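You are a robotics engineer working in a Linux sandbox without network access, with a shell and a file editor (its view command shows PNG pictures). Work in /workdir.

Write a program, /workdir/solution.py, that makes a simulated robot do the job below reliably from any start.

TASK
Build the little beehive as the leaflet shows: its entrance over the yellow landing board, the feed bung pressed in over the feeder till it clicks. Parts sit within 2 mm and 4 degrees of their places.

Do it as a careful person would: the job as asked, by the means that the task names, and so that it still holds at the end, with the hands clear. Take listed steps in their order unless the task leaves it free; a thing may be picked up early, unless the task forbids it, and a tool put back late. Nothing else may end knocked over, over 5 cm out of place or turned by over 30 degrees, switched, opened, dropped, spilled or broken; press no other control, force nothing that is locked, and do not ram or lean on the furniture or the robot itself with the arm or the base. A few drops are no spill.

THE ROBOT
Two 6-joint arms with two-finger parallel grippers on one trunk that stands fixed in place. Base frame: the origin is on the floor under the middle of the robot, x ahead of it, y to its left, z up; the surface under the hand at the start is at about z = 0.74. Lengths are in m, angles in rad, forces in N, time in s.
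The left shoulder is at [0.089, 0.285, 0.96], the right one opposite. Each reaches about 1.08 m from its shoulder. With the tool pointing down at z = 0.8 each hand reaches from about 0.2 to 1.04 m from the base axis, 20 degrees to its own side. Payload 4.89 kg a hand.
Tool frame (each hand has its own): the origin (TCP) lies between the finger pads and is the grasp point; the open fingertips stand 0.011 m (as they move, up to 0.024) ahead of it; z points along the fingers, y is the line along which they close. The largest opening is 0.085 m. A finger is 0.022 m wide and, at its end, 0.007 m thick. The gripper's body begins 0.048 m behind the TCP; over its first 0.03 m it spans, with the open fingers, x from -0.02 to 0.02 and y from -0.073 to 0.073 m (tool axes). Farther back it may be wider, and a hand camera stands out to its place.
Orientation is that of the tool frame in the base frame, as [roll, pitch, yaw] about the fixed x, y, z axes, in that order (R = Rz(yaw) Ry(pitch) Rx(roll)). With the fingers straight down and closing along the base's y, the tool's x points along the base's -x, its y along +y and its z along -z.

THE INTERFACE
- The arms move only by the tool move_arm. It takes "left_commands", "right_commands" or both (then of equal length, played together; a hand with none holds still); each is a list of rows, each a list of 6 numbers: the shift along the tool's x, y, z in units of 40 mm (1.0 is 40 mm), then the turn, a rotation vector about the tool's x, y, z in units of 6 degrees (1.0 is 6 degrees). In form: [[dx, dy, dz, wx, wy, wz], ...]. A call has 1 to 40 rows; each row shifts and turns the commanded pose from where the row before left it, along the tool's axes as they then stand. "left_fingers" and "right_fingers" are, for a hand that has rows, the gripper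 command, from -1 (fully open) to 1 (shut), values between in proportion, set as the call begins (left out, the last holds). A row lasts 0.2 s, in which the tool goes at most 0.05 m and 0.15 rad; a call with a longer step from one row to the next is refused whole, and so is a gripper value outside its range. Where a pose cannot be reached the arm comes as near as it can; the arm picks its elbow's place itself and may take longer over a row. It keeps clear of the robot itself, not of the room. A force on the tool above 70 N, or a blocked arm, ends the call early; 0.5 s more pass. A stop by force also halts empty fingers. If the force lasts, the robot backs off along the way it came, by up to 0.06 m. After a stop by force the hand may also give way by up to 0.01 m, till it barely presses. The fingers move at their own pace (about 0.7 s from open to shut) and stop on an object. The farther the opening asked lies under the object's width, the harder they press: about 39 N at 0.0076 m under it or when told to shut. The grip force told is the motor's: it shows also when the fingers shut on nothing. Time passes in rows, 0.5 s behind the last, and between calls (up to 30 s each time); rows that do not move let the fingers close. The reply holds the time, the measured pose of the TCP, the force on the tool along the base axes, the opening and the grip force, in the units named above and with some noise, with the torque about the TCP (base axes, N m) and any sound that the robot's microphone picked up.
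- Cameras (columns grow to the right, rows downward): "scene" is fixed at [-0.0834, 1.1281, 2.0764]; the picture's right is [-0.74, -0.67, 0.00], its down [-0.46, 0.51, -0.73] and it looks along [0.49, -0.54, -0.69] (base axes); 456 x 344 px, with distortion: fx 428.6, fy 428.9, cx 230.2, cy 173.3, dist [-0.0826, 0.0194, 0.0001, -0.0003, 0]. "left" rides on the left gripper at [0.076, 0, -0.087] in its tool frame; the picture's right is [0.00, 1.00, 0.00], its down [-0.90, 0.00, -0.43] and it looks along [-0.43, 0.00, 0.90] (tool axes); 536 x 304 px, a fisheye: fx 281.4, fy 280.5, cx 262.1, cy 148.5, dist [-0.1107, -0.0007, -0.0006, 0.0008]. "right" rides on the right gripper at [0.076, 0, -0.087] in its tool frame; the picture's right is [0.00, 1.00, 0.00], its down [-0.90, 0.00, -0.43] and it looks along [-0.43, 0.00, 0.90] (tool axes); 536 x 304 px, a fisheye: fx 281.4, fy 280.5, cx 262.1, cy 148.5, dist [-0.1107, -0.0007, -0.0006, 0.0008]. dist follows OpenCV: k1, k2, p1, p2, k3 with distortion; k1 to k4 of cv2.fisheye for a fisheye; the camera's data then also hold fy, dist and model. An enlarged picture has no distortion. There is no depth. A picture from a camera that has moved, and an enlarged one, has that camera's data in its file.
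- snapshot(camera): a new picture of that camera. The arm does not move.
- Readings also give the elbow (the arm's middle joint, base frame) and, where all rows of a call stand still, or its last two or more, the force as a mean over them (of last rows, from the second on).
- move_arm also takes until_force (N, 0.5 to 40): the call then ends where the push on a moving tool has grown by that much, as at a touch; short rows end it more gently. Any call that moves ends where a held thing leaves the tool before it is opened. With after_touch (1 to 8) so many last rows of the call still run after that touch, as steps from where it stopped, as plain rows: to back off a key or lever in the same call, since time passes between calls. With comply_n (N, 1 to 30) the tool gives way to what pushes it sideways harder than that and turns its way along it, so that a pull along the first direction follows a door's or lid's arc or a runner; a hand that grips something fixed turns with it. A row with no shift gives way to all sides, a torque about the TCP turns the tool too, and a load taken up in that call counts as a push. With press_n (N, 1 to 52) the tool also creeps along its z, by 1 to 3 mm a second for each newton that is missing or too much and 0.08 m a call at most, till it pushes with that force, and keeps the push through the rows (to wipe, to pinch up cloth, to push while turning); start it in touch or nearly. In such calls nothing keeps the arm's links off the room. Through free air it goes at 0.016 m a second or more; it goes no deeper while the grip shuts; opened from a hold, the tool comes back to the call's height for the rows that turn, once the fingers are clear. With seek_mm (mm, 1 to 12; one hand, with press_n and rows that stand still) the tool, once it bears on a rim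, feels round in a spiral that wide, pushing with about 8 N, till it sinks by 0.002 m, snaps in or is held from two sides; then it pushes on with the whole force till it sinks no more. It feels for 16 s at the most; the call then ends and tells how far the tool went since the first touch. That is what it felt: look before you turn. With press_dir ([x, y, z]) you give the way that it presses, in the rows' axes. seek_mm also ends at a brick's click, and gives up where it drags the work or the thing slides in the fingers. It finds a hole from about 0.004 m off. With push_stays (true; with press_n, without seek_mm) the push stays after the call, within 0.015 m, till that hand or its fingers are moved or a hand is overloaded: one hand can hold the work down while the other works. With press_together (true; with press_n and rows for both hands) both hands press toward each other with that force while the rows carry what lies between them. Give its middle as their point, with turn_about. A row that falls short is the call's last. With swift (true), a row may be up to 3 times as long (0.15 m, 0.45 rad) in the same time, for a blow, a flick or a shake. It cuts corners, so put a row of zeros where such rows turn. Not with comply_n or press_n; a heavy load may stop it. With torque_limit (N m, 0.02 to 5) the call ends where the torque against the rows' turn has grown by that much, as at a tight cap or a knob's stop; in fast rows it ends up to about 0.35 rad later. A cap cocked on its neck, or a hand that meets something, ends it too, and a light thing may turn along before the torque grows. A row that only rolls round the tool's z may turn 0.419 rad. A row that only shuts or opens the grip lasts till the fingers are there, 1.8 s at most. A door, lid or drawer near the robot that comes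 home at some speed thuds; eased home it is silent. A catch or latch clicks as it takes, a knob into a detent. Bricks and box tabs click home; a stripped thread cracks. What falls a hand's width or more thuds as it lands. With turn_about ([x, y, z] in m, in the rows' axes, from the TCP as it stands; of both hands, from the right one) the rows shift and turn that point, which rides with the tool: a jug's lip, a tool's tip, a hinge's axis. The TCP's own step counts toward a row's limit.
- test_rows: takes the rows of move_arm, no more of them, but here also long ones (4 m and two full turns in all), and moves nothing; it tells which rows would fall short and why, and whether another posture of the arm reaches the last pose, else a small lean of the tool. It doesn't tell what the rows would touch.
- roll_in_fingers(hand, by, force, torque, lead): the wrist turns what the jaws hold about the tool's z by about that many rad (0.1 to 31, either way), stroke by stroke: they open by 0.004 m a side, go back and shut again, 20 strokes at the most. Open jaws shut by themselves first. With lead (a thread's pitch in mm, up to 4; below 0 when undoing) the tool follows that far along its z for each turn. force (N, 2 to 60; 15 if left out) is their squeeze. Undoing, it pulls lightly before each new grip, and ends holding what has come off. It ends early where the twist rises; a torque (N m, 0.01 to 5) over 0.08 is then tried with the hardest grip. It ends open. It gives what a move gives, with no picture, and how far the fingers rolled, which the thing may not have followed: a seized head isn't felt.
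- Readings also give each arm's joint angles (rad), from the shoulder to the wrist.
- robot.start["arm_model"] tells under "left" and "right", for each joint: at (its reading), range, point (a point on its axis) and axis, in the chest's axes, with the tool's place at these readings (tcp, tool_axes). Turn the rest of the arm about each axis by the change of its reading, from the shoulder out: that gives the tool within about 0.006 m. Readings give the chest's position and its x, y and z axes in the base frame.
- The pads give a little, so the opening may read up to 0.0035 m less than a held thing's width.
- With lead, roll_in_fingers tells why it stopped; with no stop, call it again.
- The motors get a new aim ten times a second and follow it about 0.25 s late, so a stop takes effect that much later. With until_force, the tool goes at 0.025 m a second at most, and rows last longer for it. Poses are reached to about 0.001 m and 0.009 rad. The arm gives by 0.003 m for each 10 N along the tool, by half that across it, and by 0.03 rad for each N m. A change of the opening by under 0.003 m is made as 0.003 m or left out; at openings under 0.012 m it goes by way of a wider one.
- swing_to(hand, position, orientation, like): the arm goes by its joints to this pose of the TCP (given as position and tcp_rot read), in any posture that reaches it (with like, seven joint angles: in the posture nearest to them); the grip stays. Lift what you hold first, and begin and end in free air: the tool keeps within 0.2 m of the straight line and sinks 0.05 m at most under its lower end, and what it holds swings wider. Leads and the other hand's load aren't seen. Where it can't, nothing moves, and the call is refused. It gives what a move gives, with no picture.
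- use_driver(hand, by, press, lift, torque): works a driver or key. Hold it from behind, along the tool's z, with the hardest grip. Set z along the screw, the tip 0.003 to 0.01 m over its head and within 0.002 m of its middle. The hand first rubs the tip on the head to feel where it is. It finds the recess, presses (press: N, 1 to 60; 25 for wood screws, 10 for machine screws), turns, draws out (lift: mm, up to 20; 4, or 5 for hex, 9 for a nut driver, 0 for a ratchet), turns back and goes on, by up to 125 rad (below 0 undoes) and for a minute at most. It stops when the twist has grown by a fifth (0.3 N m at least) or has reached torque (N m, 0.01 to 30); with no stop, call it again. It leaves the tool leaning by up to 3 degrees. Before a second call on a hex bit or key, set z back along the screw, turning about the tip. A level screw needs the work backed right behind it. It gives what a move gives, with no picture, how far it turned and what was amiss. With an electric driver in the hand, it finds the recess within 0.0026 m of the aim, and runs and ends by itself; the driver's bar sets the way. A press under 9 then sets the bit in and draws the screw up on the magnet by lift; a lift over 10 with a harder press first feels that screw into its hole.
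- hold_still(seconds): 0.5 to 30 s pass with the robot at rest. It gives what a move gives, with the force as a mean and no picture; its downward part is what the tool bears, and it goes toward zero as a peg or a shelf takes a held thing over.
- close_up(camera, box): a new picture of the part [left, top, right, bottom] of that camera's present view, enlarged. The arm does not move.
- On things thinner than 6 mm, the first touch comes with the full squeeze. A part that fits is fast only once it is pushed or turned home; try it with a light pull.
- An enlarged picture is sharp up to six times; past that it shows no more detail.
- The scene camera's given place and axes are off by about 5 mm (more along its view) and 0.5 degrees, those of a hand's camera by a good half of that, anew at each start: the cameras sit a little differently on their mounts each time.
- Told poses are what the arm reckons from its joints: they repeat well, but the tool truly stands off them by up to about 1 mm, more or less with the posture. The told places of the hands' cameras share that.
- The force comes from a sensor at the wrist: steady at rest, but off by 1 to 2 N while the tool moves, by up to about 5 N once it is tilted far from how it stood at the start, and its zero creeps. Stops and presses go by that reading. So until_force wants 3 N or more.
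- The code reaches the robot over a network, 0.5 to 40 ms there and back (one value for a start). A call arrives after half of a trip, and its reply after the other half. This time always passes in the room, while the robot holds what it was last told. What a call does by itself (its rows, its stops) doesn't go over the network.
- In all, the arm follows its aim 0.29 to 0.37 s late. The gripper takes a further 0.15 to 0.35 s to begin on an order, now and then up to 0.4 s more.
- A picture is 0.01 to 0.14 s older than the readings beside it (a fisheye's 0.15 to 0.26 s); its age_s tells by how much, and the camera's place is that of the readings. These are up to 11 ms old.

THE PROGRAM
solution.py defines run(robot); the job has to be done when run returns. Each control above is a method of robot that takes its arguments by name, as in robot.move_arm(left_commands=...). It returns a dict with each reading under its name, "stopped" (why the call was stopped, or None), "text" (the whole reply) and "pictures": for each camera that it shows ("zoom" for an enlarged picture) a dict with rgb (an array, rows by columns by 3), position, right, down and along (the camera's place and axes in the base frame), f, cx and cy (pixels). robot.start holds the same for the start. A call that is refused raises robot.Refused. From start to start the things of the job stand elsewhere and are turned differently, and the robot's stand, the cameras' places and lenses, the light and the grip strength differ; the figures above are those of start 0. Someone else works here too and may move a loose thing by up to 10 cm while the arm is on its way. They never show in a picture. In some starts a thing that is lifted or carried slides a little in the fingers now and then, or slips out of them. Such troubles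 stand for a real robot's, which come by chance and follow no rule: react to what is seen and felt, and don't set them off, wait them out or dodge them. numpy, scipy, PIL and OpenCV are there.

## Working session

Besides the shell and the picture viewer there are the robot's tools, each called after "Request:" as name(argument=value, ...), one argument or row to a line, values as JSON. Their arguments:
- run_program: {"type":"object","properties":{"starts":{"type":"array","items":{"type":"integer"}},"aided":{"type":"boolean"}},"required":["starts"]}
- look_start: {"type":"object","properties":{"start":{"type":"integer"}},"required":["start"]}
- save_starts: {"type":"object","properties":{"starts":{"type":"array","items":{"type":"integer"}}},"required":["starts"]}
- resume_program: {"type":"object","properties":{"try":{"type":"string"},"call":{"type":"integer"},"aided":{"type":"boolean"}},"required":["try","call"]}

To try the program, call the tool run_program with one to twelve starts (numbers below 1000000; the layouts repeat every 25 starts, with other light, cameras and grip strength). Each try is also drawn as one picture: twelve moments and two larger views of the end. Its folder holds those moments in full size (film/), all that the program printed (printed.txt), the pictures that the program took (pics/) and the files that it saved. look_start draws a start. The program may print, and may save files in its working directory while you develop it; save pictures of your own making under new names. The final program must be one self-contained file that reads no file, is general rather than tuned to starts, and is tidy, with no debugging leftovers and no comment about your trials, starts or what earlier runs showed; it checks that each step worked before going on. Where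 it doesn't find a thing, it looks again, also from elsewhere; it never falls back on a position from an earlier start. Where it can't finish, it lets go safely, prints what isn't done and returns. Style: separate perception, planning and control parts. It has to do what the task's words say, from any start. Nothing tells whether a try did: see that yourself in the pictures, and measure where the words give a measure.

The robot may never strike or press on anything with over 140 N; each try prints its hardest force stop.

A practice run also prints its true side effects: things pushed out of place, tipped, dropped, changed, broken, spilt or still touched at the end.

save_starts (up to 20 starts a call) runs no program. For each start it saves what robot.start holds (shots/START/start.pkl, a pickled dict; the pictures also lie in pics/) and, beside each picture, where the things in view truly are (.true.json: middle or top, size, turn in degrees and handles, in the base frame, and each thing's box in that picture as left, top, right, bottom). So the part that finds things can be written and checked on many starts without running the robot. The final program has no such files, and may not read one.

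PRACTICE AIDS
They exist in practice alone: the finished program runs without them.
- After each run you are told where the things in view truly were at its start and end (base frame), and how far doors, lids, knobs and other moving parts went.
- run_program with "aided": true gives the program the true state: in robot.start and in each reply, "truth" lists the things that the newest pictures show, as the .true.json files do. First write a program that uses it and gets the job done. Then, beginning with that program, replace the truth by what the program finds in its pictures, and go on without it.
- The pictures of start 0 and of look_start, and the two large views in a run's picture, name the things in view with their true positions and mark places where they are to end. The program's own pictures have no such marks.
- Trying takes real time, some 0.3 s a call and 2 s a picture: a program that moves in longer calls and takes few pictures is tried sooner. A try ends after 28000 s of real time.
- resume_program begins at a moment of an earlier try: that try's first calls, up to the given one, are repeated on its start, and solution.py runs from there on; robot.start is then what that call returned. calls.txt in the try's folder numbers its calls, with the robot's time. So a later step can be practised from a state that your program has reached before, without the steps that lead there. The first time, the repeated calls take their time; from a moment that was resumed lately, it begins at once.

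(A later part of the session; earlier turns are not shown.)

```bash
cd /workdir; cat src/51_skills.py
```

```text
# ======================================================================================
# Control: looking, taking and putting
# ======================================================================================

IN_HAND = leeway_of((4, 1.5, 3), (1.2, 4, 1.2))
FIRM_IN_HAND = leeway_of((2, 1, 0.05), (1.2, 1, 1.2))
SLIPPED_IN_HAND = leeway_of((14, 2, 10), (2, 18, 2))
HOVER = 10 * MM
SEARCH_OFFSETS = MM * np.array([(0, 0), (0, 0), (1.1, 0), (-1.1, 0), (0, 1.1), (0, -1.1), (1.4, 1.4), (-1.4, -1.4),
                                (1.4, -1.4), (-1.4, 1.4), (2.4, 0), (-2.4, 0), (0, 2.4), (0, -2.4)])


class Mishap(Exception):
    """Something went wrong that a new look and a new try may mend. `lost` is a thing to look for then."""

    def __init__(self, text, lost=None):
        super().__init__(text)
        self.lost = lost


@dataclasses.dataclass
class Hold:
    """A thing in a hand: its pose in the tool's frame, the opening it gave, and where it came from.
    `bias` leads from the pose that a single picture suggests to the true one."""
    thing: Thing
    grip: Grip
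    in_hand: np.ndarray
    opening: float
    origin: np.ndarray
    bias: np.ndarray = dataclasses.field(default_factory=lambda: np.eye(4))


def looking_at(target, length, heading, tilt):
    """The tool pose at which the hand's camera looks at the target from that far, tilted from straight down."""
    axes = rot_z(heading) @ rot_y(-tilt) @ TOOL_DOWN @ rot_z(90 * DEG)
    return pose(np.asarray(target) - length * axes[:, 2], axes) @ inverse(CAMERA_IN_TOOL)


def survey_stations(number):
    """Poses of both hands from which they see the whole table, some of them turned, as calibrating needs.
    Each number gives somewhat different ones."""
    ahead, aside, lower = np.array([(0, 0, 0), (0.04, 0.05, 0.04), (-0.04, -0.04, 0.03)])[number % 3]
    stations = [{hand: pose([x + ahead, y + aside, 1.08 - lower], rot_y(-tilt * DEG) @ TOOL_DOWN) for hand, y in zip(HANDS, ys)}
                for x, tilt, *ys in ((0.65, 0, 0.44, -0.12), (0.65, 0, 0.14, -0.36), (0.85, 6, 0.14, -0.38), (0.85, 6, 0.44, -0.12))]
    return stations + [{hand: looking_at([0.76 + ahead, SIDE[hand] * 0.25 + aside, 0.8], 0.3, heading * DEG, 15 * DEG)
                        for hand in HANDS} for heading in (85, -85)]


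class Skills:
    """Single actions, each of which checks its own outcome and raises Mishap where that is wrong."""

    def __init__(self, arms, scene, planner):
        self.arms, self.scene, self.planner = arms, scene, planner
        self.holds = {}
        self.surveys = itertools.count()

    # ---- moving about

    def move(self, hand, *targets, **options):
        """Moves on straight lines and keeps track of what the hand holds."""
        stopped = self.arms.move(hand, *targets, **options)
        hold = self.holds.get(hand)
        if hold:
            hold.thing.pose = self.arms.tool(hand) @ hold.in_hand
            if self.arms.opening(hand) < hold.opening - min(0.6 * hold.opening, 4 * MM):
                del self.holds[hand]
                raise Mishap(f"the {hold.thing.kind.name} slipped out of the fingers", hold.thing)
        return stopped

    def travel(self, hand, tool, width=None):
        """Goes to the tool pose on a clear path."""
        hold = self.holds.get(hand)
        opening = max(self.arms.opening(hand), width or 0)
        way = self.planner.route(hand, self.arms.aim[hand], tool, opening, hold and hold.thing, hold and hold.in_hand)
        if way is None:
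            raise Mishap(f"there is no clear path for the {hand} hand")
        stopped = self.move(hand, *way, step=0.025 if hold else 0.04, width=width)
        if stopped or distance(self.arms.tool(hand), tool) > 6 * MM:
            raise Mishap(f"the {hand} hand fell short ({stopped})")

    def park(self, hand):
        if distance(self.arms.aim[hand], PARKED[hand]) > 0.01:
            self.travel(hand, PARKED[hand])

    def steered(self, hand, tool):
        """The pose to command so that the tool, which stands a little off its command, gets to this one."""
        return tool @ inverse(self.arms.tool(hand)) @ self.arms.aim[hand]

    # ---- looking

    def look(self, hand, points=None):
        return self.scene.veil([self.arms.picture(hand, points)])

    def survey(self):
        """Pictures of the whole table. Both hands have to be empty and high up."""
        views = []
        for station in survey_stations(next(self.surveys)):
            self.arms.move_both(station, WIDEST)
            views += [self.arms.picture(hand) for hand in HANDS]
        self.arms.move_both(PARKED)
        return views

    def look_over(self, hand, thing, tool, opening):
        """Measures a resting thing from behind the tool pose."""
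        self.park(other_hand(hand))
        self.travel(hand, self.planner.viewpoint(hand, thing, tool, opening), opening)
        if not self.scene.update(thing, self.look(hand), 0 if thing.built else 0.12):
            raise Mishap(f"the {thing.kind.name} is not where it was", thing)

    def fit_held(self, hand, start, views, leeway):
        tool = self.arms.tool(hand)
        pads = apply(tool, [0, 0, fingertip_ahead(self.holds[hand].grip.width) - 6 * MM])
        return fit_pose(self.holds[hand].thing.shape, start, views, leeway, pads, tool[:3, :3])

    def sight_grasped(self, hand):
        """Measures the thing just gripped, which still stands where it stood. Tells whether it is there."""
        hold, thing = self.holds[hand], self.holds[hand].thing
        views = self.look(hand, apply(thing.pose, thing.shape.corners * 1.2))
        tool = self.arms.tool(hand)
        if tilt_of(thing.pose) > 2 * DEG:
            return self.sight_held(hand, views)
        quality, place = refit(thing.kind, thing.shape, tool @ hold.in_hand, views)
        dbg_fit('grasped', thing, place, views, quality, tool) #DEBUG
        hold.in_hand, thing.pose = inverse(tool) @ place, place
        hold.bias = hold.in_hand @ inverse(self.fit_held(hand, place, views, IN_HAND)) @ tool
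        dbg('    bias', (apply(hold.bias, [0, 0, 0.02]) / MM - [0, 0, 20]).round(1), (rot_vector(hold.bias[:3, :3]) / DEG).round(1)) #DEBUG
        return quality > 0.6 * GOOD_MATCH

    def sight_held(self, hand, views):
        """Measures how the held thing sits in the fingers now. Tells whether it was seen there."""
        hold, tool = self.holds[hand], self.arms.tool(hand)
        shape, expected = hold.thing.shape, tool @ inverse(hold.bias) @ hold.in_hand
        fits = [self.fit_held(hand, expected, views, leeway) for leeway in (IN_HAND, SLIPPED_IN_HAND)]
        near, far = (match(shape, place, views) for place in fits)
        place = self.fit_held(hand, fits[1], views, IN_HAND) if far > 1.1 * near else fits[0]
        slid = (inverse(tool) @ place @ inverse(expected) @ tool)[2, 3]
        if abs(slid) < 1.3 * MM and turn_between(place, expected) < 2 * DEG:
            place = self.fit_held(hand, expected, views, FIRM_IN_HAND)
        place = tool @ hold.bias @ inverse(tool) @ place
        dbg_fit('held %.2f/%.2f slid %.1f' % (near, far, slid / MM), hold.thing, place, views, max(near, far), tool) #DEBUG
        if max(near, far) > 0.5 * GOOD_MATCH:
            hold.in_hand, hold.thing.pose = inverse(tool) @ place, place
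        return max(near, far) > 0.5 * GOOD_MATCH

    def inspect(self, hand, thing):
        """Checks that a thing just built in still shows at its seat now that the fingers are off it."""
        views = self.look(hand)
        quality, place = refit(thing.kind, thing.shape, thing.pose, views)
        dbg_fit('inspect', thing, place, views, quality, self.scene.of(HIVE_FLOOR)[0].pose) #DEBUG
        if quality < 0.5 * GOOD_MATCH:
            raise Mishap(f"the {thing.kind.name} doesn't show at its seat", thing)

    # ---- taking and letting go

    def take(self, thing, move):
        """Looks at the thing from close by and takes it."""
        hand, grip, expected = move.hand, move.grip, thing.pose
        self.look_over(hand, thing, thing.pose @ grip.tool, grip.opening)
        if (distance(thing.pose, expected) > 15 * MM or turn_between(thing.pose, expected) > 12 * DEG
                or self.planner.access(hand, thing, thing.pose, grip, grip.opening, 0) == np.inf):
            raise Mishap(f"the {thing.kind.name} has moved")
        self.grasp(hand, thing, grip)
        if not self.sight_grasped(hand):
            self.let_go(hand, grip.opening)
            raise Mishap(f"the {thing.kind.name} doesn't sit in the fingers as it should", thing)

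    def grasp(self, hand, thing, grip):
        tool = thing.pose @ grip.tool
        self.move(hand, backed(tool, 0.045))
        if self.move(hand, backed(tool, -2 * MM * grip.shallow), step=0.004, until_force=4 if grip.shallow else 6):
            short = (inverse(self.arms.tool(hand)) @ tool)[2, 3]
            self.move(hand, backed(self.arms.tool(hand), 0.6 * MM if short < 2.5 * MM else 0.06))
            if short >= 2.5 * MM:
                raise Mishap(f"the fingers met something on their way to the {thing.kind.name}")
        elif grip.shallow:
            self.move(hand, tool)
        opening = self.arms.set_fingers(hand, 0)
        if not max(grip.width - 4.5 * MM, 1.5 * MM) < opening < grip.width + 2.5 * MM:
            self.let_go(hand, grip.opening)
            raise Mishap(f"the fingers missed the {thing.kind.name}")
        in_hand = inverse(self.arms.tool(hand)) @ thing.pose
        centred = shifted(in_hand, [0, inverse(grip.tool)[1, 3] - in_hand[1, 3], 0])
        self.holds[hand] = Hold(thing, grip, centred, opening, thing.pose)

    def let_go(self, hand, width):
        self.holds.pop(hand, None)
        self.arms.set_fingers(hand, max(width, 13 * MM))
        self.move(hand, backed(self.arms.aim[hand], 0.03), step=0.01)
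        self.move(hand, backed(self.arms.aim[hand], 0.05))

    def lift(self, hand):
        hold = self.holds[hand]
        if self.move(hand, shifted(self.arms.aim[hand], LIFT_OFF * UP), step=0.004, until_force=15):
            self.lower(hand, hold.origin, 3)
            self.let_go(hand, hold.grip.opening)
            raise Mishap(f"the {hold.thing.kind.name} is stuck", hold.thing)

    def drag(self, hand, goal):
        hold = self.holds[hand]
        way = (goal - hold.thing.pose)[:3, 3] + 0.7 * MM * UP
        self.move(hand, shifted(self.arms.aim[hand], way), step=0.005, until_force=15)
        self.let_go(hand, hold.grip.opening)
        hold.thing.pose[2, 3] = goal[2, 3]

    def pass_over(self, first, second):
        """Hands the held thing over to the other hand."""
        giver, taker, hold = first.hand, second.hand, self.holds[first.hand]
        thing = hold.thing
        self.travel(giver, self.tool_for(giver, first.goal))
        self.sight_held(giver, self.look(giver, apply(thing.pose, thing.shape.corners * 1.3)))
        self.travel(taker, backed(thing.pose @ second.grip.tool, 0.07), second.grip.opening)
        views = self.look(taker, apply(thing.pose, thing.shape.corners * 1.3))
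        views[0].hidden.append((hand_shape(hold.opening), self.arms.tool(giver)))
        place = fit_pose(thing.shape, thing.pose, views, leeway_of((5, 5, 2), (3, 3, 3)), axes=self.arms.tool(taker)[:3, :3])
        dbg_fit('taker', thing, place, views, match(thing.shape, place, views)) #DEBUG
        if match(thing.shape, place, views) > 0.5 * GOOD_MATCH:
            thing.pose = place
        self.grasp(taker, thing, second.grip)
        self.let_go(giver, first.grip.opening + 8 * MM)
        self.park(giver)

    # ---- putting

    def tool_for(self, hand, place):
        return place @ inverse(self.holds[hand].in_hand)

    def lower(self, hand, goal, force, beyond=5 * MM):
        """Lowers the held thing straight down until it bears with that force. Returns how far over the goal it is then."""
        thing = self.holds[hand].thing

        def over():
            return (apply(thing.pose, thing.shape.centre) - apply(goal, thing.shape.centre))[2]

        weight = 10 * thing.kind.mass
        self.move(hand, shifted(self.arms.aim[hand], -(over() + beyond) * UP), step=0.003, until_force=force + weight)
        return over()

    def set_down(self, hand, goal):
        """Stands the held thing on the table and lets go."""
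        hold = self.holds[hand]
        self.travel(hand, self.tool_for(hand, shifted(goal, LIFT_OFF * UP)))
        self.sight_held(hand, self.look(hand))
        self.move(hand, self.steered(hand, self.tool_for(hand, shifted(goal, 0.8 * LIFT_OFF * UP))), step=0.01)
        self.lower(hand, goal, 3, 8 * MM)
        self.let_go(hand, hold.grip.opening)
        hold.thing.pose = goal

    def put_back(self, hand):
        """Makes the hand free: what it holds goes back to the rack or onto the table."""
        hold, rack = self.holds[hand], self.scene.of(FRAME_RACK)[0]
        self.park(other_hand(hand))
        if gap(RACK, rack.pose, hold.thing.shape, hold.origin) < MM:
            with contextlib.suppress(Mishap):
                step = Step(hold.thing.kind, FRAME_RACK, (), 14, covers=True)
                hold.thing.pose = self.fit_in(Move(hand, hold.grip, hold.origin), step, rack)
                return self.let_go(hand, hold.grip.opening)
        if hand in self.holds:
            move = self.planner.way_down(hand, hold.thing, hold.grip, hold.origin)
            if move is None:
                raise Mishap(f"there is no place to put the {hold.thing.kind.name} down")
            self.set_down(hand, move.goal)
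        hold.thing.lost = True

    def line_up(self, hand, place, heights):
        """Brings the held thing over the place, through these heights, so that its foot is exactly over it."""
        self.move(hand, self.steered(hand, self.tool_for(hand, shifted(place, heights[0] * UP))), step=0.01)
        for height in heights[1:]:
            off = (shifted(place, height * UP) - self.holds[hand].thing.pose)[:3, 3]
            self.move(hand, shifted(self.arms.aim[hand], off), step=0.004)

    def sight_over_seat(self, hand, step, host, goal):
        """Measures the held thing and its host in one picture, so that the camera's errors cancel."""
        thing = self.holds[hand].thing
        around = [apply(place, thing.shape.corners * 1.2) for place in (thing.pose, goal)]
        views = self.look(hand, np.vstack(around + [apply(host.pose, host.shape.corners * 0.5)]))
        if not self.sight_held(hand, views):
            raise Mishap(f"the {thing.kind.name} doesn't sit in the fingers as it should")
        if not step.covers and not self.scene.update(host, views):
            raise Mishap(f"the {host.kind.name} is not where it was", host)

    def fit_in(self, move, step, host):
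        """Brings the held thing over its seat in the host and lowers it in. Returns the seat's pose."""
        hand, depth = move.hand, step.depth * MM
        seat = inverse(host.pose) @ move.goal
        hover = (depth + HOVER) * UP + host.pose[:3, :3] @ np.multiply(step.stand_off, MM)
        seated = 0.75 * depth if step.clicks else np.clip(depth / 10, 2 * MM, 4 * MM)
        self.travel(hand, self.tool_for(hand, shifted(move.goal, hover + 8 * MM * UP)))
        for offset in SEARCH_OFFSETS:
            self.move(hand, self.tool_for(hand, shifted(host.pose @ seat, hover)), step=0.01)
            self.sight_over_seat(hand, step, host, host.pose @ seat)
            goal = host.pose @ seat
            self.line_up(hand, shifted(goal, host.pose[:3, :2] @ offset), depth + np.array([7, 4.5, 2.5]) * MM)
            release, beyond = shifted(goal, move.drop * UP), 0 if move.drop else 5 * MM
            over = self.lower(hand, release, 5, beyond)
            if seated < over < depth - move.drop - 4 * MM:
                over = self.lower(hand, release, 10, beyond)
            dbg(f'  lowered: over {over / MM:.1f} of {step.depth}, off {((inverse(goal) @ self.holds[hand].thing.pose)[:2, 3] / MM).round(1)} F {self.arms.force(hand)}') #DEBUG
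            if -3.5 * MM < over < seated:
                return goal
            self.move(hand, shifted(self.arms.aim[hand], (depth - over - move.drop + 5 * MM) * UP), step=0.005)
            if over < 0:
                raise Mishap(f"the {step.kind.name} meets nothing at its seat", host)
        raise Mishap(f"the {step.kind.name} doesn't go in", host)

    def press_home(self, hand, thing, turn, force):
        """Presses on the middle of the thing with shut fingers. Returns how far it stands proud of its seat then."""
        top = apply(thing.pose, [0, 0, thing.shape.corners[-1, 2]])
        tool = pose(top - turn[:, 2] * fingertip_ahead(0), turn)
        self.park(other_hand(hand))
        self.travel(hand, shifted(tool, 0.03 * UP), 0)
        self.move(hand, shifted(tool, -0.022 * UP), step=0.002, until_force=force)
        proud = (self.arms.tool(hand) - tool)[2, 3]
        dbg(f'  pressed to {proud / MM:.1f}', self.arms.clicks) #DEBUG
        self.move(hand, shifted(tool, 0.02 * UP), backed(shifted(tool, 0.02 * UP), 0.06))
        return proud
```

```bash
cd /workdir; cat src/60_job.py dev/debug.py dev/ed.py dev/load.py dev/pl.py build.sh
```

```text
# ======================================================================================
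# Control: the job
# ======================================================================================

TRIES = 12
EASY_MOVE = 4.0


class Builder:
    """Works through the leaflet. After a mishap it makes the hands free, looks again and plans anew."""

    def __init__(self, robot):
        self.arms, self.scene = Arms(robot), Scene()
        self.planner = Planner(self.scene)
        self.skills = Skills(self.arms, self.scene, self.planner)
        self.placed = {}
        self.clicks_before = 0

    def build(self):
        """Does the whole job, or as much of it as can be done."""
        jobs = [("finding the parts", self.take_stock), ("placing the floor", self.place_floor)]
        jobs += [(f"fitting the {step.kind.name}", functools.partial(self.do_step, step)) for step in STEPS]
        try:
            while jobs:
                self.persist(jobs[0][1])
                del jobs[0]
        except (Mishap, self.arms.robot.Refused) as trouble:
            print(f"Giving up, as {trouble}. Not done:", ", ".join(name for name, _ in jobs))
        else:
            print("The hive is built.")
        self.withdraw()

    def persist(self, action):
        """Calls the action until it tells that it is done."""
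        mishaps = []
        for _ in range(TRIES):
            try:
                self.recover(doubtful=len(mishaps) > 1 and str(mishaps[-1]) == str(mishaps[-2]))
                if action():
                    return
            except Mishap as mishap:
                print("Trying again, as", mishap)
                dbg('MISHAP', mishap, self.arms.state['clock']) #DEBUG
                mishaps.append(mishap)
                if mishap.lost:
                    mishap.lost.lost = True
        raise mishaps[-1] if mishaps else Mishap("too many moves were needed")

    def recover(self, doubtful):
        """Frees the hands and, if something is lost or the scene is in doubt, looks at everything anew."""
        for hand in list(self.skills.holds):
            self.skills.put_back(hand)
        if self.scene.things and (doubtful or any(thing.lost and thing.kind.grips for thing in self.scene.things)):
            for hand in HANDS:
                self.skills.park(hand)
            self.scene.revise(self.skills.survey())
        for thing in self.scene.things:
            if thing.lost and thing.kind.grips:
                raise Mishap(f"the {thing.kind.name} is not to be seen")

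    def withdraw(self):
        """Lets go of what is still held, as gently as can be, and takes the hands out of the way."""
        for hand in HANDS:
            with contextlib.suppress(Mishap, self.arms.robot.Refused):
                if hand in self.skills.holds:
                    self.skills.move(hand, shifted(self.arms.aim[hand], -0.4 * UP), step=0.005, until_force=6)
                    self.skills.let_go(hand, self.skills.holds[hand].grip.opening)
            with contextlib.suppress(Mishap, self.arms.robot.Refused):
                self.skills.park(hand)

    def take_stock(self):
        if not self.scene.take_stock(self.skills.survey()):
            raise Mishap("the rack with the frames is not to be seen")
        dbg_scene(self) #DEBUG
        return True

    def shift(self, thing, move):
        if move is None:
            raise Mishap(f"there is no way to move the {thing.kind.name}")
        dbg(f'shift {thing.kind.name} {move.hand} to {move.goal[:2, 3].round(3)} cost {move.cost:.1f}') #DEBUG
        self.skills.take(thing, move)
        self.skills.lift(move.hand)
        self.skills.set_down(move.hand, move.goal)

    def pull_nearer(self, thing):
        """Drags a far thing into easy reach. Tells whether there was a way."""
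        move = self.planner.drag(thing) if any(not grip.balanced for grip in thing.kind.grips) else None
        if move:
            dbg(f'drag {thing.kind.name} {move.hand} to {move.goal[:2, 3].round(3)} cost {move.cost:.1f}') #DEBUG
            self.skills.take(thing, move)
            self.skills.drag(move.hand, move.goal)
        return bool(move)

    def place_floor(self):
        """Clears a site that both arms reach and stands the floor there. Each call makes one move."""
        floor, planner = self.scene.of(HIVE_FLOOR)[0], self.planner
        pickups = planner.pickups(floor)
        if (not pickups or pickups[0][0] > 0.75 * EASY_MOVE) and self.pull_nearer(floor):
            return False
        if planner.site is None:
            planner.site = planner.choose_site()
            if planner.site is None:
                raise Mishap("there is no room to build")
            dbg('site', planner.site[:2, 3].round(3), round(yaw_of(planner.site) / DEG)) #DEBUG
        blockers = planner.in_the_way()
        for thing in blockers:
            move = planner.set_aside(thing)
            if move:
                self.shift(thing, move)
                return False
        if blockers:
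            planner.immovable, planner.site = planner.immovable + blockers, None
            return False
        if distance(floor.pose, planner.site) > 5 * MM or turn_between(floor.pose, planner.site) > 5 * DEG:
            self.shift(floor, planner.transfer(floor, [planner.site]))
        floor.built = True
        return True

    def do_step(self, step):
        """Builds the step's part in, or makes one move that this needs. Tells whether the step is done."""
        if step not in self.placed or not self.placed[step][0].built:
            thing = next(thing for thing in self.scene.of(step.kind) if thing.loose)
            moves = self.prepare(thing, step)
            if not moves:
                return False
            self.build_in(thing, step, *moves)
        return not step.clicks or self.click_home(*self.placed[step])

    def prepare(self, thing, step):
        """The moves that take the thing and that put it in. None if it had to be moved to a better place first."""
        goals = step.goals(self.scene.of(step.host)[0].pose)
        move = self.planner.transfer(thing, goals, step)
        if (not move or move.cost > EASY_MOVE) and self.pull_nearer(thing):
            return None
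        moves = (move, move) if move else self.planner.hand_over(thing, goals, step)
        if not moves:
            self.shift(thing, self.planner.set_aside(thing, lambda: self.planner.transfer(thing, goals, step)))
        return moves

    def build_in(self, thing, step, taking, putting):
        host, hand = self.scene.of(step.host)[0], putting.hand
        dbg(f'STEP {thing.kind.name} {hand} tilt {180 - tilt_of(putting.goal @ putting.grip.tool) / DEG:.0f} cost {putting.cost:.1f} t={self.arms.state["clock"]}') #DEBUG
        seat = inverse(host.pose) @ putting.goal
        if step.covers:
            self.skills.look_over(hand, host, putting.goal @ putting.grip.tool, WIDEST)
        self.skills.take(thing, taking)
        self.skills.lift(taking.hand)
        if taking is not putting:
            self.skills.pass_over(taking, putting)
        self.clicks_before = self.arms.clicks
        goal = self.skills.fit_in(dataclasses.replace(putting, goal=host.pose @ seat), step, host)
        self.skills.let_go(hand, putting.grip.width + LET_GO)
        thing.pose, thing.built = goal, True
        self.placed[step] = thing, putting
        self.skills.inspect(hand, thing)

    def click_home(self, thing, move):
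        """Presses the thing until it has clicked and is down in its seat."""
        turn = (thing.pose @ move.grip.tool)[:3, :3]
        for force in (34, 40):
            proud = self.skills.press_home(move.hand, thing, turn, force)
            if self.arms.clicks > self.clicks_before and abs(proud) < 2.5 * MM:
                return True
        if abs(proud) > 1.5 * MM:
            raise Mishap(f"the {thing.kind.name} doesn't click home", thing)
        return True


def run(robot):
    robot = dbg_start(robot) #DEBUG
    Builder(robot).build()

# ---- debugging (dev builds only)
import os, pickle, time
_D={'n':0,'t0':time.time(),'robot':None,'truth':[],'seen':{}}
def dbg(*a):
    if _D['robot'] is None: return print(*a,flush=True)
    with open('log.txt','a') as f: print(*a,file=f)
class _Proxy:
    def __init__(s,r): s._r=r; s.start=r.start; s.Refused=r.Refused
    def __getattr__(s,n):
        def call(**k):
            o=getattr(s._r,n)(**k)
            if o.get('truth') and n in ('snapshot','close_up'):
                t=o['truth']; _D['truth']=t['things'] if isinstance(t,dict) and 'things' in t else t
            if o.get('heard'): dbg('  SOUND',repr(o['heard']),o.get('clock'))
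            return o
        return call
def dbg_start(robot):
    _D['robot']=robot; return _Proxy(robot)
def _overlay(view,items):
    im=np.ascontiguousarray(np.clip(view.rgb*(110/view.rgb.mean()),0,255).astype(np.uint8))
    k=2 if im.shape[0]<400 else 1
    im=cv2.resize(im,None,fx=k,fy=k,interpolation=cv2.INTER_CUBIC)
    for shape,place in items:
        p,_=shape.outline(apply(inverse(place),view.eye)); p=apply(place,p); p=p[view.sees(p,skip=shape)]
        for q in (view.project(p)+0.5)*k-0.5: cv2.circle(im,(int(q[0]*16),int(q[1]*16)),12,(0,255,0),-1,cv2.LINE_AA,4)
    return im
_NAMES={'floor':'hive floor','body':'hive body','feeder':'fondant feeder','roof':'hive roof','rack':'frame rack'}
def _true_error(thing,place,R):
    try:
        ts=[t for t in _D['truth'] if t['name']==_NAMES.get(thing.kind.name,thing.kind.name)]
        if not ts: return ''
        c=apply(place,thing.shape.centre); t=min(ts,key=lambda t:np.linalg.norm(t['centre']-c))
        return f" | err{(R.T@(c-t['centre'])/MM).round(1)} yaw {wrap(yaw_of(place)-t['yaw']*DEG,2*np.pi/thing.kind.turns)/DEG:.1f} tilt {t.get('tilt')}"
    except Exception as e: return repr(e)
def dbg_fit(tag,thing,place,views,quality,tool=None):
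    if _D['robot'] is None: return
    _D['n']+=1; R=np.eye(3) if tool is None else tool[:3,:3]; c=thing.shape.centre
    d=R.T@(apply(place,c)-apply(thing.pose,c))/MM; r=R.T@rot_vector(place[:3,:3]@thing.pose[:3,:3].T)/DEG
    dbg(f"  #{_D['n']} {tag} {thing.kind.name} q{quality:.2f} d{d.round(1)} r{r.round(1)}"+_true_error(thing,place,R))
    cv2.imwrite(f"f{_D['n']:03d}.jpg",_overlay(views[0],[(thing.shape,place)])[:,:,::-1])
    v=views[0]
    pickle.dump(dict(told=v.told,focal=v.focal,middle=v.middle,model=v.model,dist=v.dist,jpg=cv2.imencode('.png',v.rgb)[1],hand=v.hand,tool=v.tool,opening=v.opening,mount=v.source.mount,tone=v.source.table_tone,truth=_D['truth'],
        kind=thing.kind.name,before=thing.pose,after=place,hidden=[(s.boxes,s.low,s.high,p) for s,p in v.hidden if s is not thing.shape]),open(f"f{_D['n']:03d}.pkl",'wb'))
def dbg_call(arms,chunk,options):
    s=arms.state
    with open('moves.txt','a') as f:
        for h in chunk: print(s['clock'],h,len(chunk[h])-1,options,s[h+'_position'],'F',s[h+'_force'],s[h+'_ft_torque'],'w',s[h+'_opening'],s[h+'_grasp_force'],(s['stopped'] or '')[:110],s.get('heard') or '',file=f)
def dbg_scene(b):
    dbg('cams',*[np.r_[c.mount[:3,3]/MM,rot_vector(c.mount[:3,:3])/DEG].round(1) for c in b.arms.cameras.values()],len(b.scene.things),f"wall {b.scene.wall_y:.2f} real {time.time()-_D['t0']:.0f}")
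_survey=Skills.survey
def _saving_survey(self):
    vs=_survey(self); _D['s']=_D.get('s',0)+1
    pickle.dump(dict(views=[{k:getattr(v,k) for k in 'focal middle model dist rgb hand tool opening'.split()} for v in vs],
        cams={h:(c.mount,c.table_tone) for h,c in self.arms.cameras.items()},things=[(t.kind.name,t.pose,t.built,t.lost) for t in self.scene.things],table=self.scene.table,site=self.planner.site),open(f"survey{_D['s']}.pkl",'wb'))
    return vs
Skills.survey=_saving_survey
def sub(f,a,b):
    f='/workdir/src/'+f
    s=open(f).read(); assert s.count(a)==1,(f,a,s.count(a)); open(f,'w').write(s.replace(a,b))
def between(f,a,b,new):
    """replace from the start of a up to (not including) b"""
    f='/workdir/src/'+f
    s=open(f).read(); assert s.count(a)==1,(f,a,s.count(a)); i=s.index(a); j=s.index(b,i+1) if b else len(s)
    open(f,'w').write(s[:i]+new+s[j:])
import glob, pickle, json, sys, os
_src=''.join(open(f).read() for f in sorted(glob.glob('/workdir/src/*.py'))+['/workdir/dev/debug.py'])
exec(compile(_src,'solution','exec'),globals())
def overlay(view,items,scale=1,col=(0,255,0)):
    im=np.ascontiguousarray(np.clip(view.rgb*(110/view.rgb.mean()),0,255).astype(np.uint8))
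    if scale!=1: im=cv2.resize(im,None,fx=scale,fy=scale,interpolation=cv2.INTER_CUBIC)
    for shape,place in items:
        p,_=shape.outline(apply(inverse(place),view.eye))
        p=apply(place,p); p=p[view.sees(p,skip=shape)]
        for q in (view.project(p)+0.5)*scale-0.5:
            cv2.circle(im,(int(q[0]*16),int(q[1]*16)),12,col,-1,cv2.LINE_AA,4)
    return im
def tile(ims,cols,out='/tmp/a.png'):
    h=max(i.shape[0] for i in ims); w=max(i.shape[1] for i in ims)
    W=np.zeros((h*((len(ims)+cols-1)//cols),w*cols,3),np.uint8)
    for k,i in enumerate(ims): W[(k//cols)*h:(k//cols)*h+i.shape[0],(k%cols)*w:(k%cols)*w+i.shape[1]]=i
    cv2.imwrite(out,W[:,:,::-1])
def getview(run,name,cal=None):
    cal=cal or pickle.load(open(f'/workdir/runs/{run}/cal.pkl','rb'))
    z=pickle.load(open(f'/workdir/runs/{run}/{name}.pkl','rb'))
    c=Camera(); c.mount=cal[z['hand']]; v=View(z,c,z['hand'],pose(z['position'],np.array([z['right'],z['down'],z['along']]).T)@inverse(CAMERA_IN_TOOL),0.085); v.hidden=[]; v.truth=z.get('truth'); v.z=z
    return v,cal.get(name.rsplit('_',1)[0])
def ortho(v,T,axis,val,ra,rb,k=4,tick=10,gain=None):
    ia,ib=[i for i in range(3) if i!=axis]
    A,B=np.meshgrid(np.arange(ra[0],ra[1],1/k),np.arange(rb[1],rb[0],-1/k))
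    P=np.zeros(A.shape+(3,)); P[...,ia]=A; P[...,ib]=B; P[...,axis]=val
    im=cv2.remap(v.rgb,v.project(apply(T,P*MM)).astype(np.float32),None,cv2.INTER_CUBIC)
    im=np.clip(im*(gain or 120/v.rgb.mean()),0,255).astype(np.uint8); o=im.copy()
    for a in range(int(np.ceil(ra[0]/tick))*tick,ra[1],tick):
        x=int((a-ra[0])*k); cv2.line(o,(x,0),(x,9999),(0,255,255),1); 
    for b in range(int(np.ceil(rb[0]/tick))*tick,rb[1],tick):
        y=int((rb[1]-b)*k); cv2.line(o,(0,y),(9999,y),(0,255,255),1)
    im=cv2.addWeighted(im,0.8,o,0.2,0)
    for a in range(int(np.ceil(ra[0]/tick))*tick,ra[1],tick): cv2.putText(im,str(a),(int((a-ra[0])*k)-8,12),0,0.35,(255,255,255),1)
    for b in range(int(np.ceil(rb[0]/tick))*tick,rb[1],tick): cv2.putText(im,str(b),(2,int((rb[1]-b)*k)+4),0,0.35,(255,255,255),1)
    return im
def unraw(d,mounts):
    v=View.__new__(View); v.__dict__.update(d); v.source=mounts[d['hand']]; v._gradients={}; v.told=v.tool@CAMERA_IN_TOOL
    v.hidden=[(hand_shape(v.opening,False),v.tool)] if v.hand else []
    return v
def all_truth(start):
    d={}
    for c in ('scene','left','right'):
        for t in json.load(open(f'/workdir/shots/{start%25}/pics/000_{c}.true.json'))['things']: d[(t['name'],tuple(t['centre']))]=t
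    return list(d.values())
KINDS={k.name:k for k in list(globals().values()) if isinstance(k,Kind)}
class _Boxes(Shape):
    def __init__(s,low,high): s.low,s.high=low,high
def getfit(run,n):
    d=pickle.load(open(glob.glob(f'/workdir/runs/{run}*/f{n:03d}.pkl')[0],'rb'))
    c=Camera(); c.mount=d['mount']; c.table_tone=d['tone']
    if 'jpg' in d: d['rgb']=cv2.imdecode(d['jpg'],1)
    v=View.__new__(View); v.truth=d.get('truth'); v.__dict__.update({k:d[k] for k in 'told focal middle model dist rgb hand tool opening'.split()}); v.source=c; v._gradients={}
    v.hidden=[(_Boxes(l,h),p) for b,l,h,p in d['hidden']]
    return v,KINDS[d['kind']],d['before'],d['after']
def getsurvey(run,n,fresh=False):
    d=pickle.load(open(glob.glob(f'/workdir/runs/{run}*/survey{n}.pkl')[0],'rb'))
    cams={h:Camera() for h in HANDS}
    if not fresh:
        for h in HANDS: cams[h].mount,cams[h].table_tone=d['cams'][h]
    vs=[unraw(x,cams) for x in d['views']]
    sc=Scene(); sc.table=d['table']
    for n_,p,b,l in d['things']:
        t=Thing(KINDS[n_],p); t.built,t.lost=b,l; sc.things.append(t)
    if sc.table is not None: sc.wall_y=sc.table[:,0,1].min()-WALL_BEYOND_TABLE
    return vs,sc
from load import *
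from dims import truth_pose,PARTS
import time
KN={'hive floor':HIVE_FLOOR,'hive body':HIVE_BODY,'mesh screen':MESH_SCREEN,'fondant feeder':FONDANT_FEEDER,'wax frame':WAX_FRAME,'division board':DIVISION_BOARD,'crown board':CROWN_BOARD,'hive roof':HIVE_ROOF,'feed bung':FEED_BUNG,'cell plug':CELL_PLUG,'entrance slide':ENTRANCE_SLIDE,'bung block':BUNG_BLOCK,'frame rack':FRAME_RACK}
def scene_of(s):
    sc=Scene()
    for t in all_truth(s):
        if t['name'] in KN:
            k=KN[t['name']]; sc.things.append(Thing(k,truth_pose(t) if k.grips else flat_pose(*t['centre'][:2],t['yaw']*DEG)))
    c=np.vstack([apply(t.pose,t.shape.corners)[:,:2] for t in sc.things]); x0=c[:,0].min()-0.0
    sc.table=cv2.convexHull(np.float32([[x0,-0.66],[x0,0.55],[1.25,0.55],[1.25,-0.66]]))
    sc.wall_y=min(c[:,1].min()-0.2,-0.55)
    r=sc.of(HIVE_ROOF)[0]
    sc.things.append(Thing(LEAFLET_STAND,flat_pose(apply(r.pose,r.shape.corners)[:,0].max()+0.025,-0.35,0)))
    return sc
def desc(m,th):
    t=th.pose@m.grip.tool
    return f"{m.hand[0]}{np.degrees(np.arccos(-t[2,2])):.0f}:{m.cost:.1f}"+(f"d{m.drop/MM:.0f}" if m.drop else '')
def do(P,th,m,tag,out,step=None):
    a=shifted(th.pose@m.grip.tool,LIFT_OFF*UP); b=shifted(m.goal@m.grip.tool,((step.depth*MM+0.008) if step else LIFT_OFF)*UP)
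    r=P.route(m.hand,a,b,m.grip.width,th,inverse(m.grip.tool))
    out.append(f"{tag}{th.kind.name[:3]} {desc(m,th)}{'' if r else ' NOROUTE'}"); th.pose=m.goal
def sim(s):
    sc=scene_of(s); P=Planner(sc); out=[]
    miss=[k.name for k in KN.values() if not sc.of(k)]
    fl=sc.of(HIVE_FLOOR)[0]
    pk=P.pickups(fl)
    if not pk or pk[0][0]>2.5:
        m=P.drag(fl)
        if m: out.append(f'dragfloor {desc(m,fl)} {distance(m.goal,fl.pose)/MM:.0f}'); fl.pose=m.goal
        else: out.append('NODRAG floor')
    P.site=P.choose_site()
    if P.site is None: return out+['NOSITE']
    out.append(f"site {P.site[:2,3].round(2)} {yaw_of(P.site)/DEG:.0f}")
    for th in P.in_the_way():
        m=P.set_aside(th)
        if m: do(P,th,m,'aside ',out); out[-1]+=str(th.pose[:2,3].round(2))
        else: out.append('NOASIDE '+th.kind.name); sc.things.remove(th)
    if P.site is not fl.pose:
        m=P.transfer(fl,[P.site])
        if m: do(P,fl,m,'',out)
        else: out.append('NOFLOOR'); fl.pose=P.site
    fl.built=True
    for st in STEPS:
        c=[t for t in sc.of(st.kind) if t.loose]
        if not c: continue
        th=c[0]; goals=st.kind.alike(sc.of(st.host)[0].pose@pose(np.array(st.seat)*MM))
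        m=P.transfer(th,goals,st)
        if (not m or m.cost>4) and st.kind in (HIVE_BODY,HIVE_ROOF):
            d=P.drag(th)
            if d: out.append(f'drag({m and round(m.cost,1)}) {desc(d,th)} {distance(d.goal,th.pose)/MM:.0f}'); th.pose=d.goal; m=P.transfer(th,goals,st)
            else: out.append('NODRAG')
        if not m and st.kind is ENTRANCE_SLIDE:
            h=P.hand_over(th,goals,st)
            if h: out.append('over '+desc(h[0],th)); th.pose=h[0].goal; m=h[1]
        if not m:
            a=P.set_aside(th,lambda:P.transfer(th,goals,st))
            if a: do(P,th,a,'stage ',out); m=P.transfer(th,goals,st)
        if m: do(P,th,m,'',out,st)
        else: out.append('FAIL '+st.kind.name); th.pose=goals[0]
        th.built=True
    return out+miss
if __name__=='__main__':
    for s in map(int,sys.argv[1:]):
        t0=time.time(); o=sim(s); print(s,f'{time.time()-t0:.0f}s',*o,sep=' | ',flush=True)
#!/bin/bash
cd /workdir
if [ "$1" = final ]; then cat src/*.py | grep -v '#DEBUG' > solution.py; else cat src/*.py dev/debug.py > solution.py; fi
python3 -c "import ast;ast.parse(open('/workdir/solution.py').read())"
```

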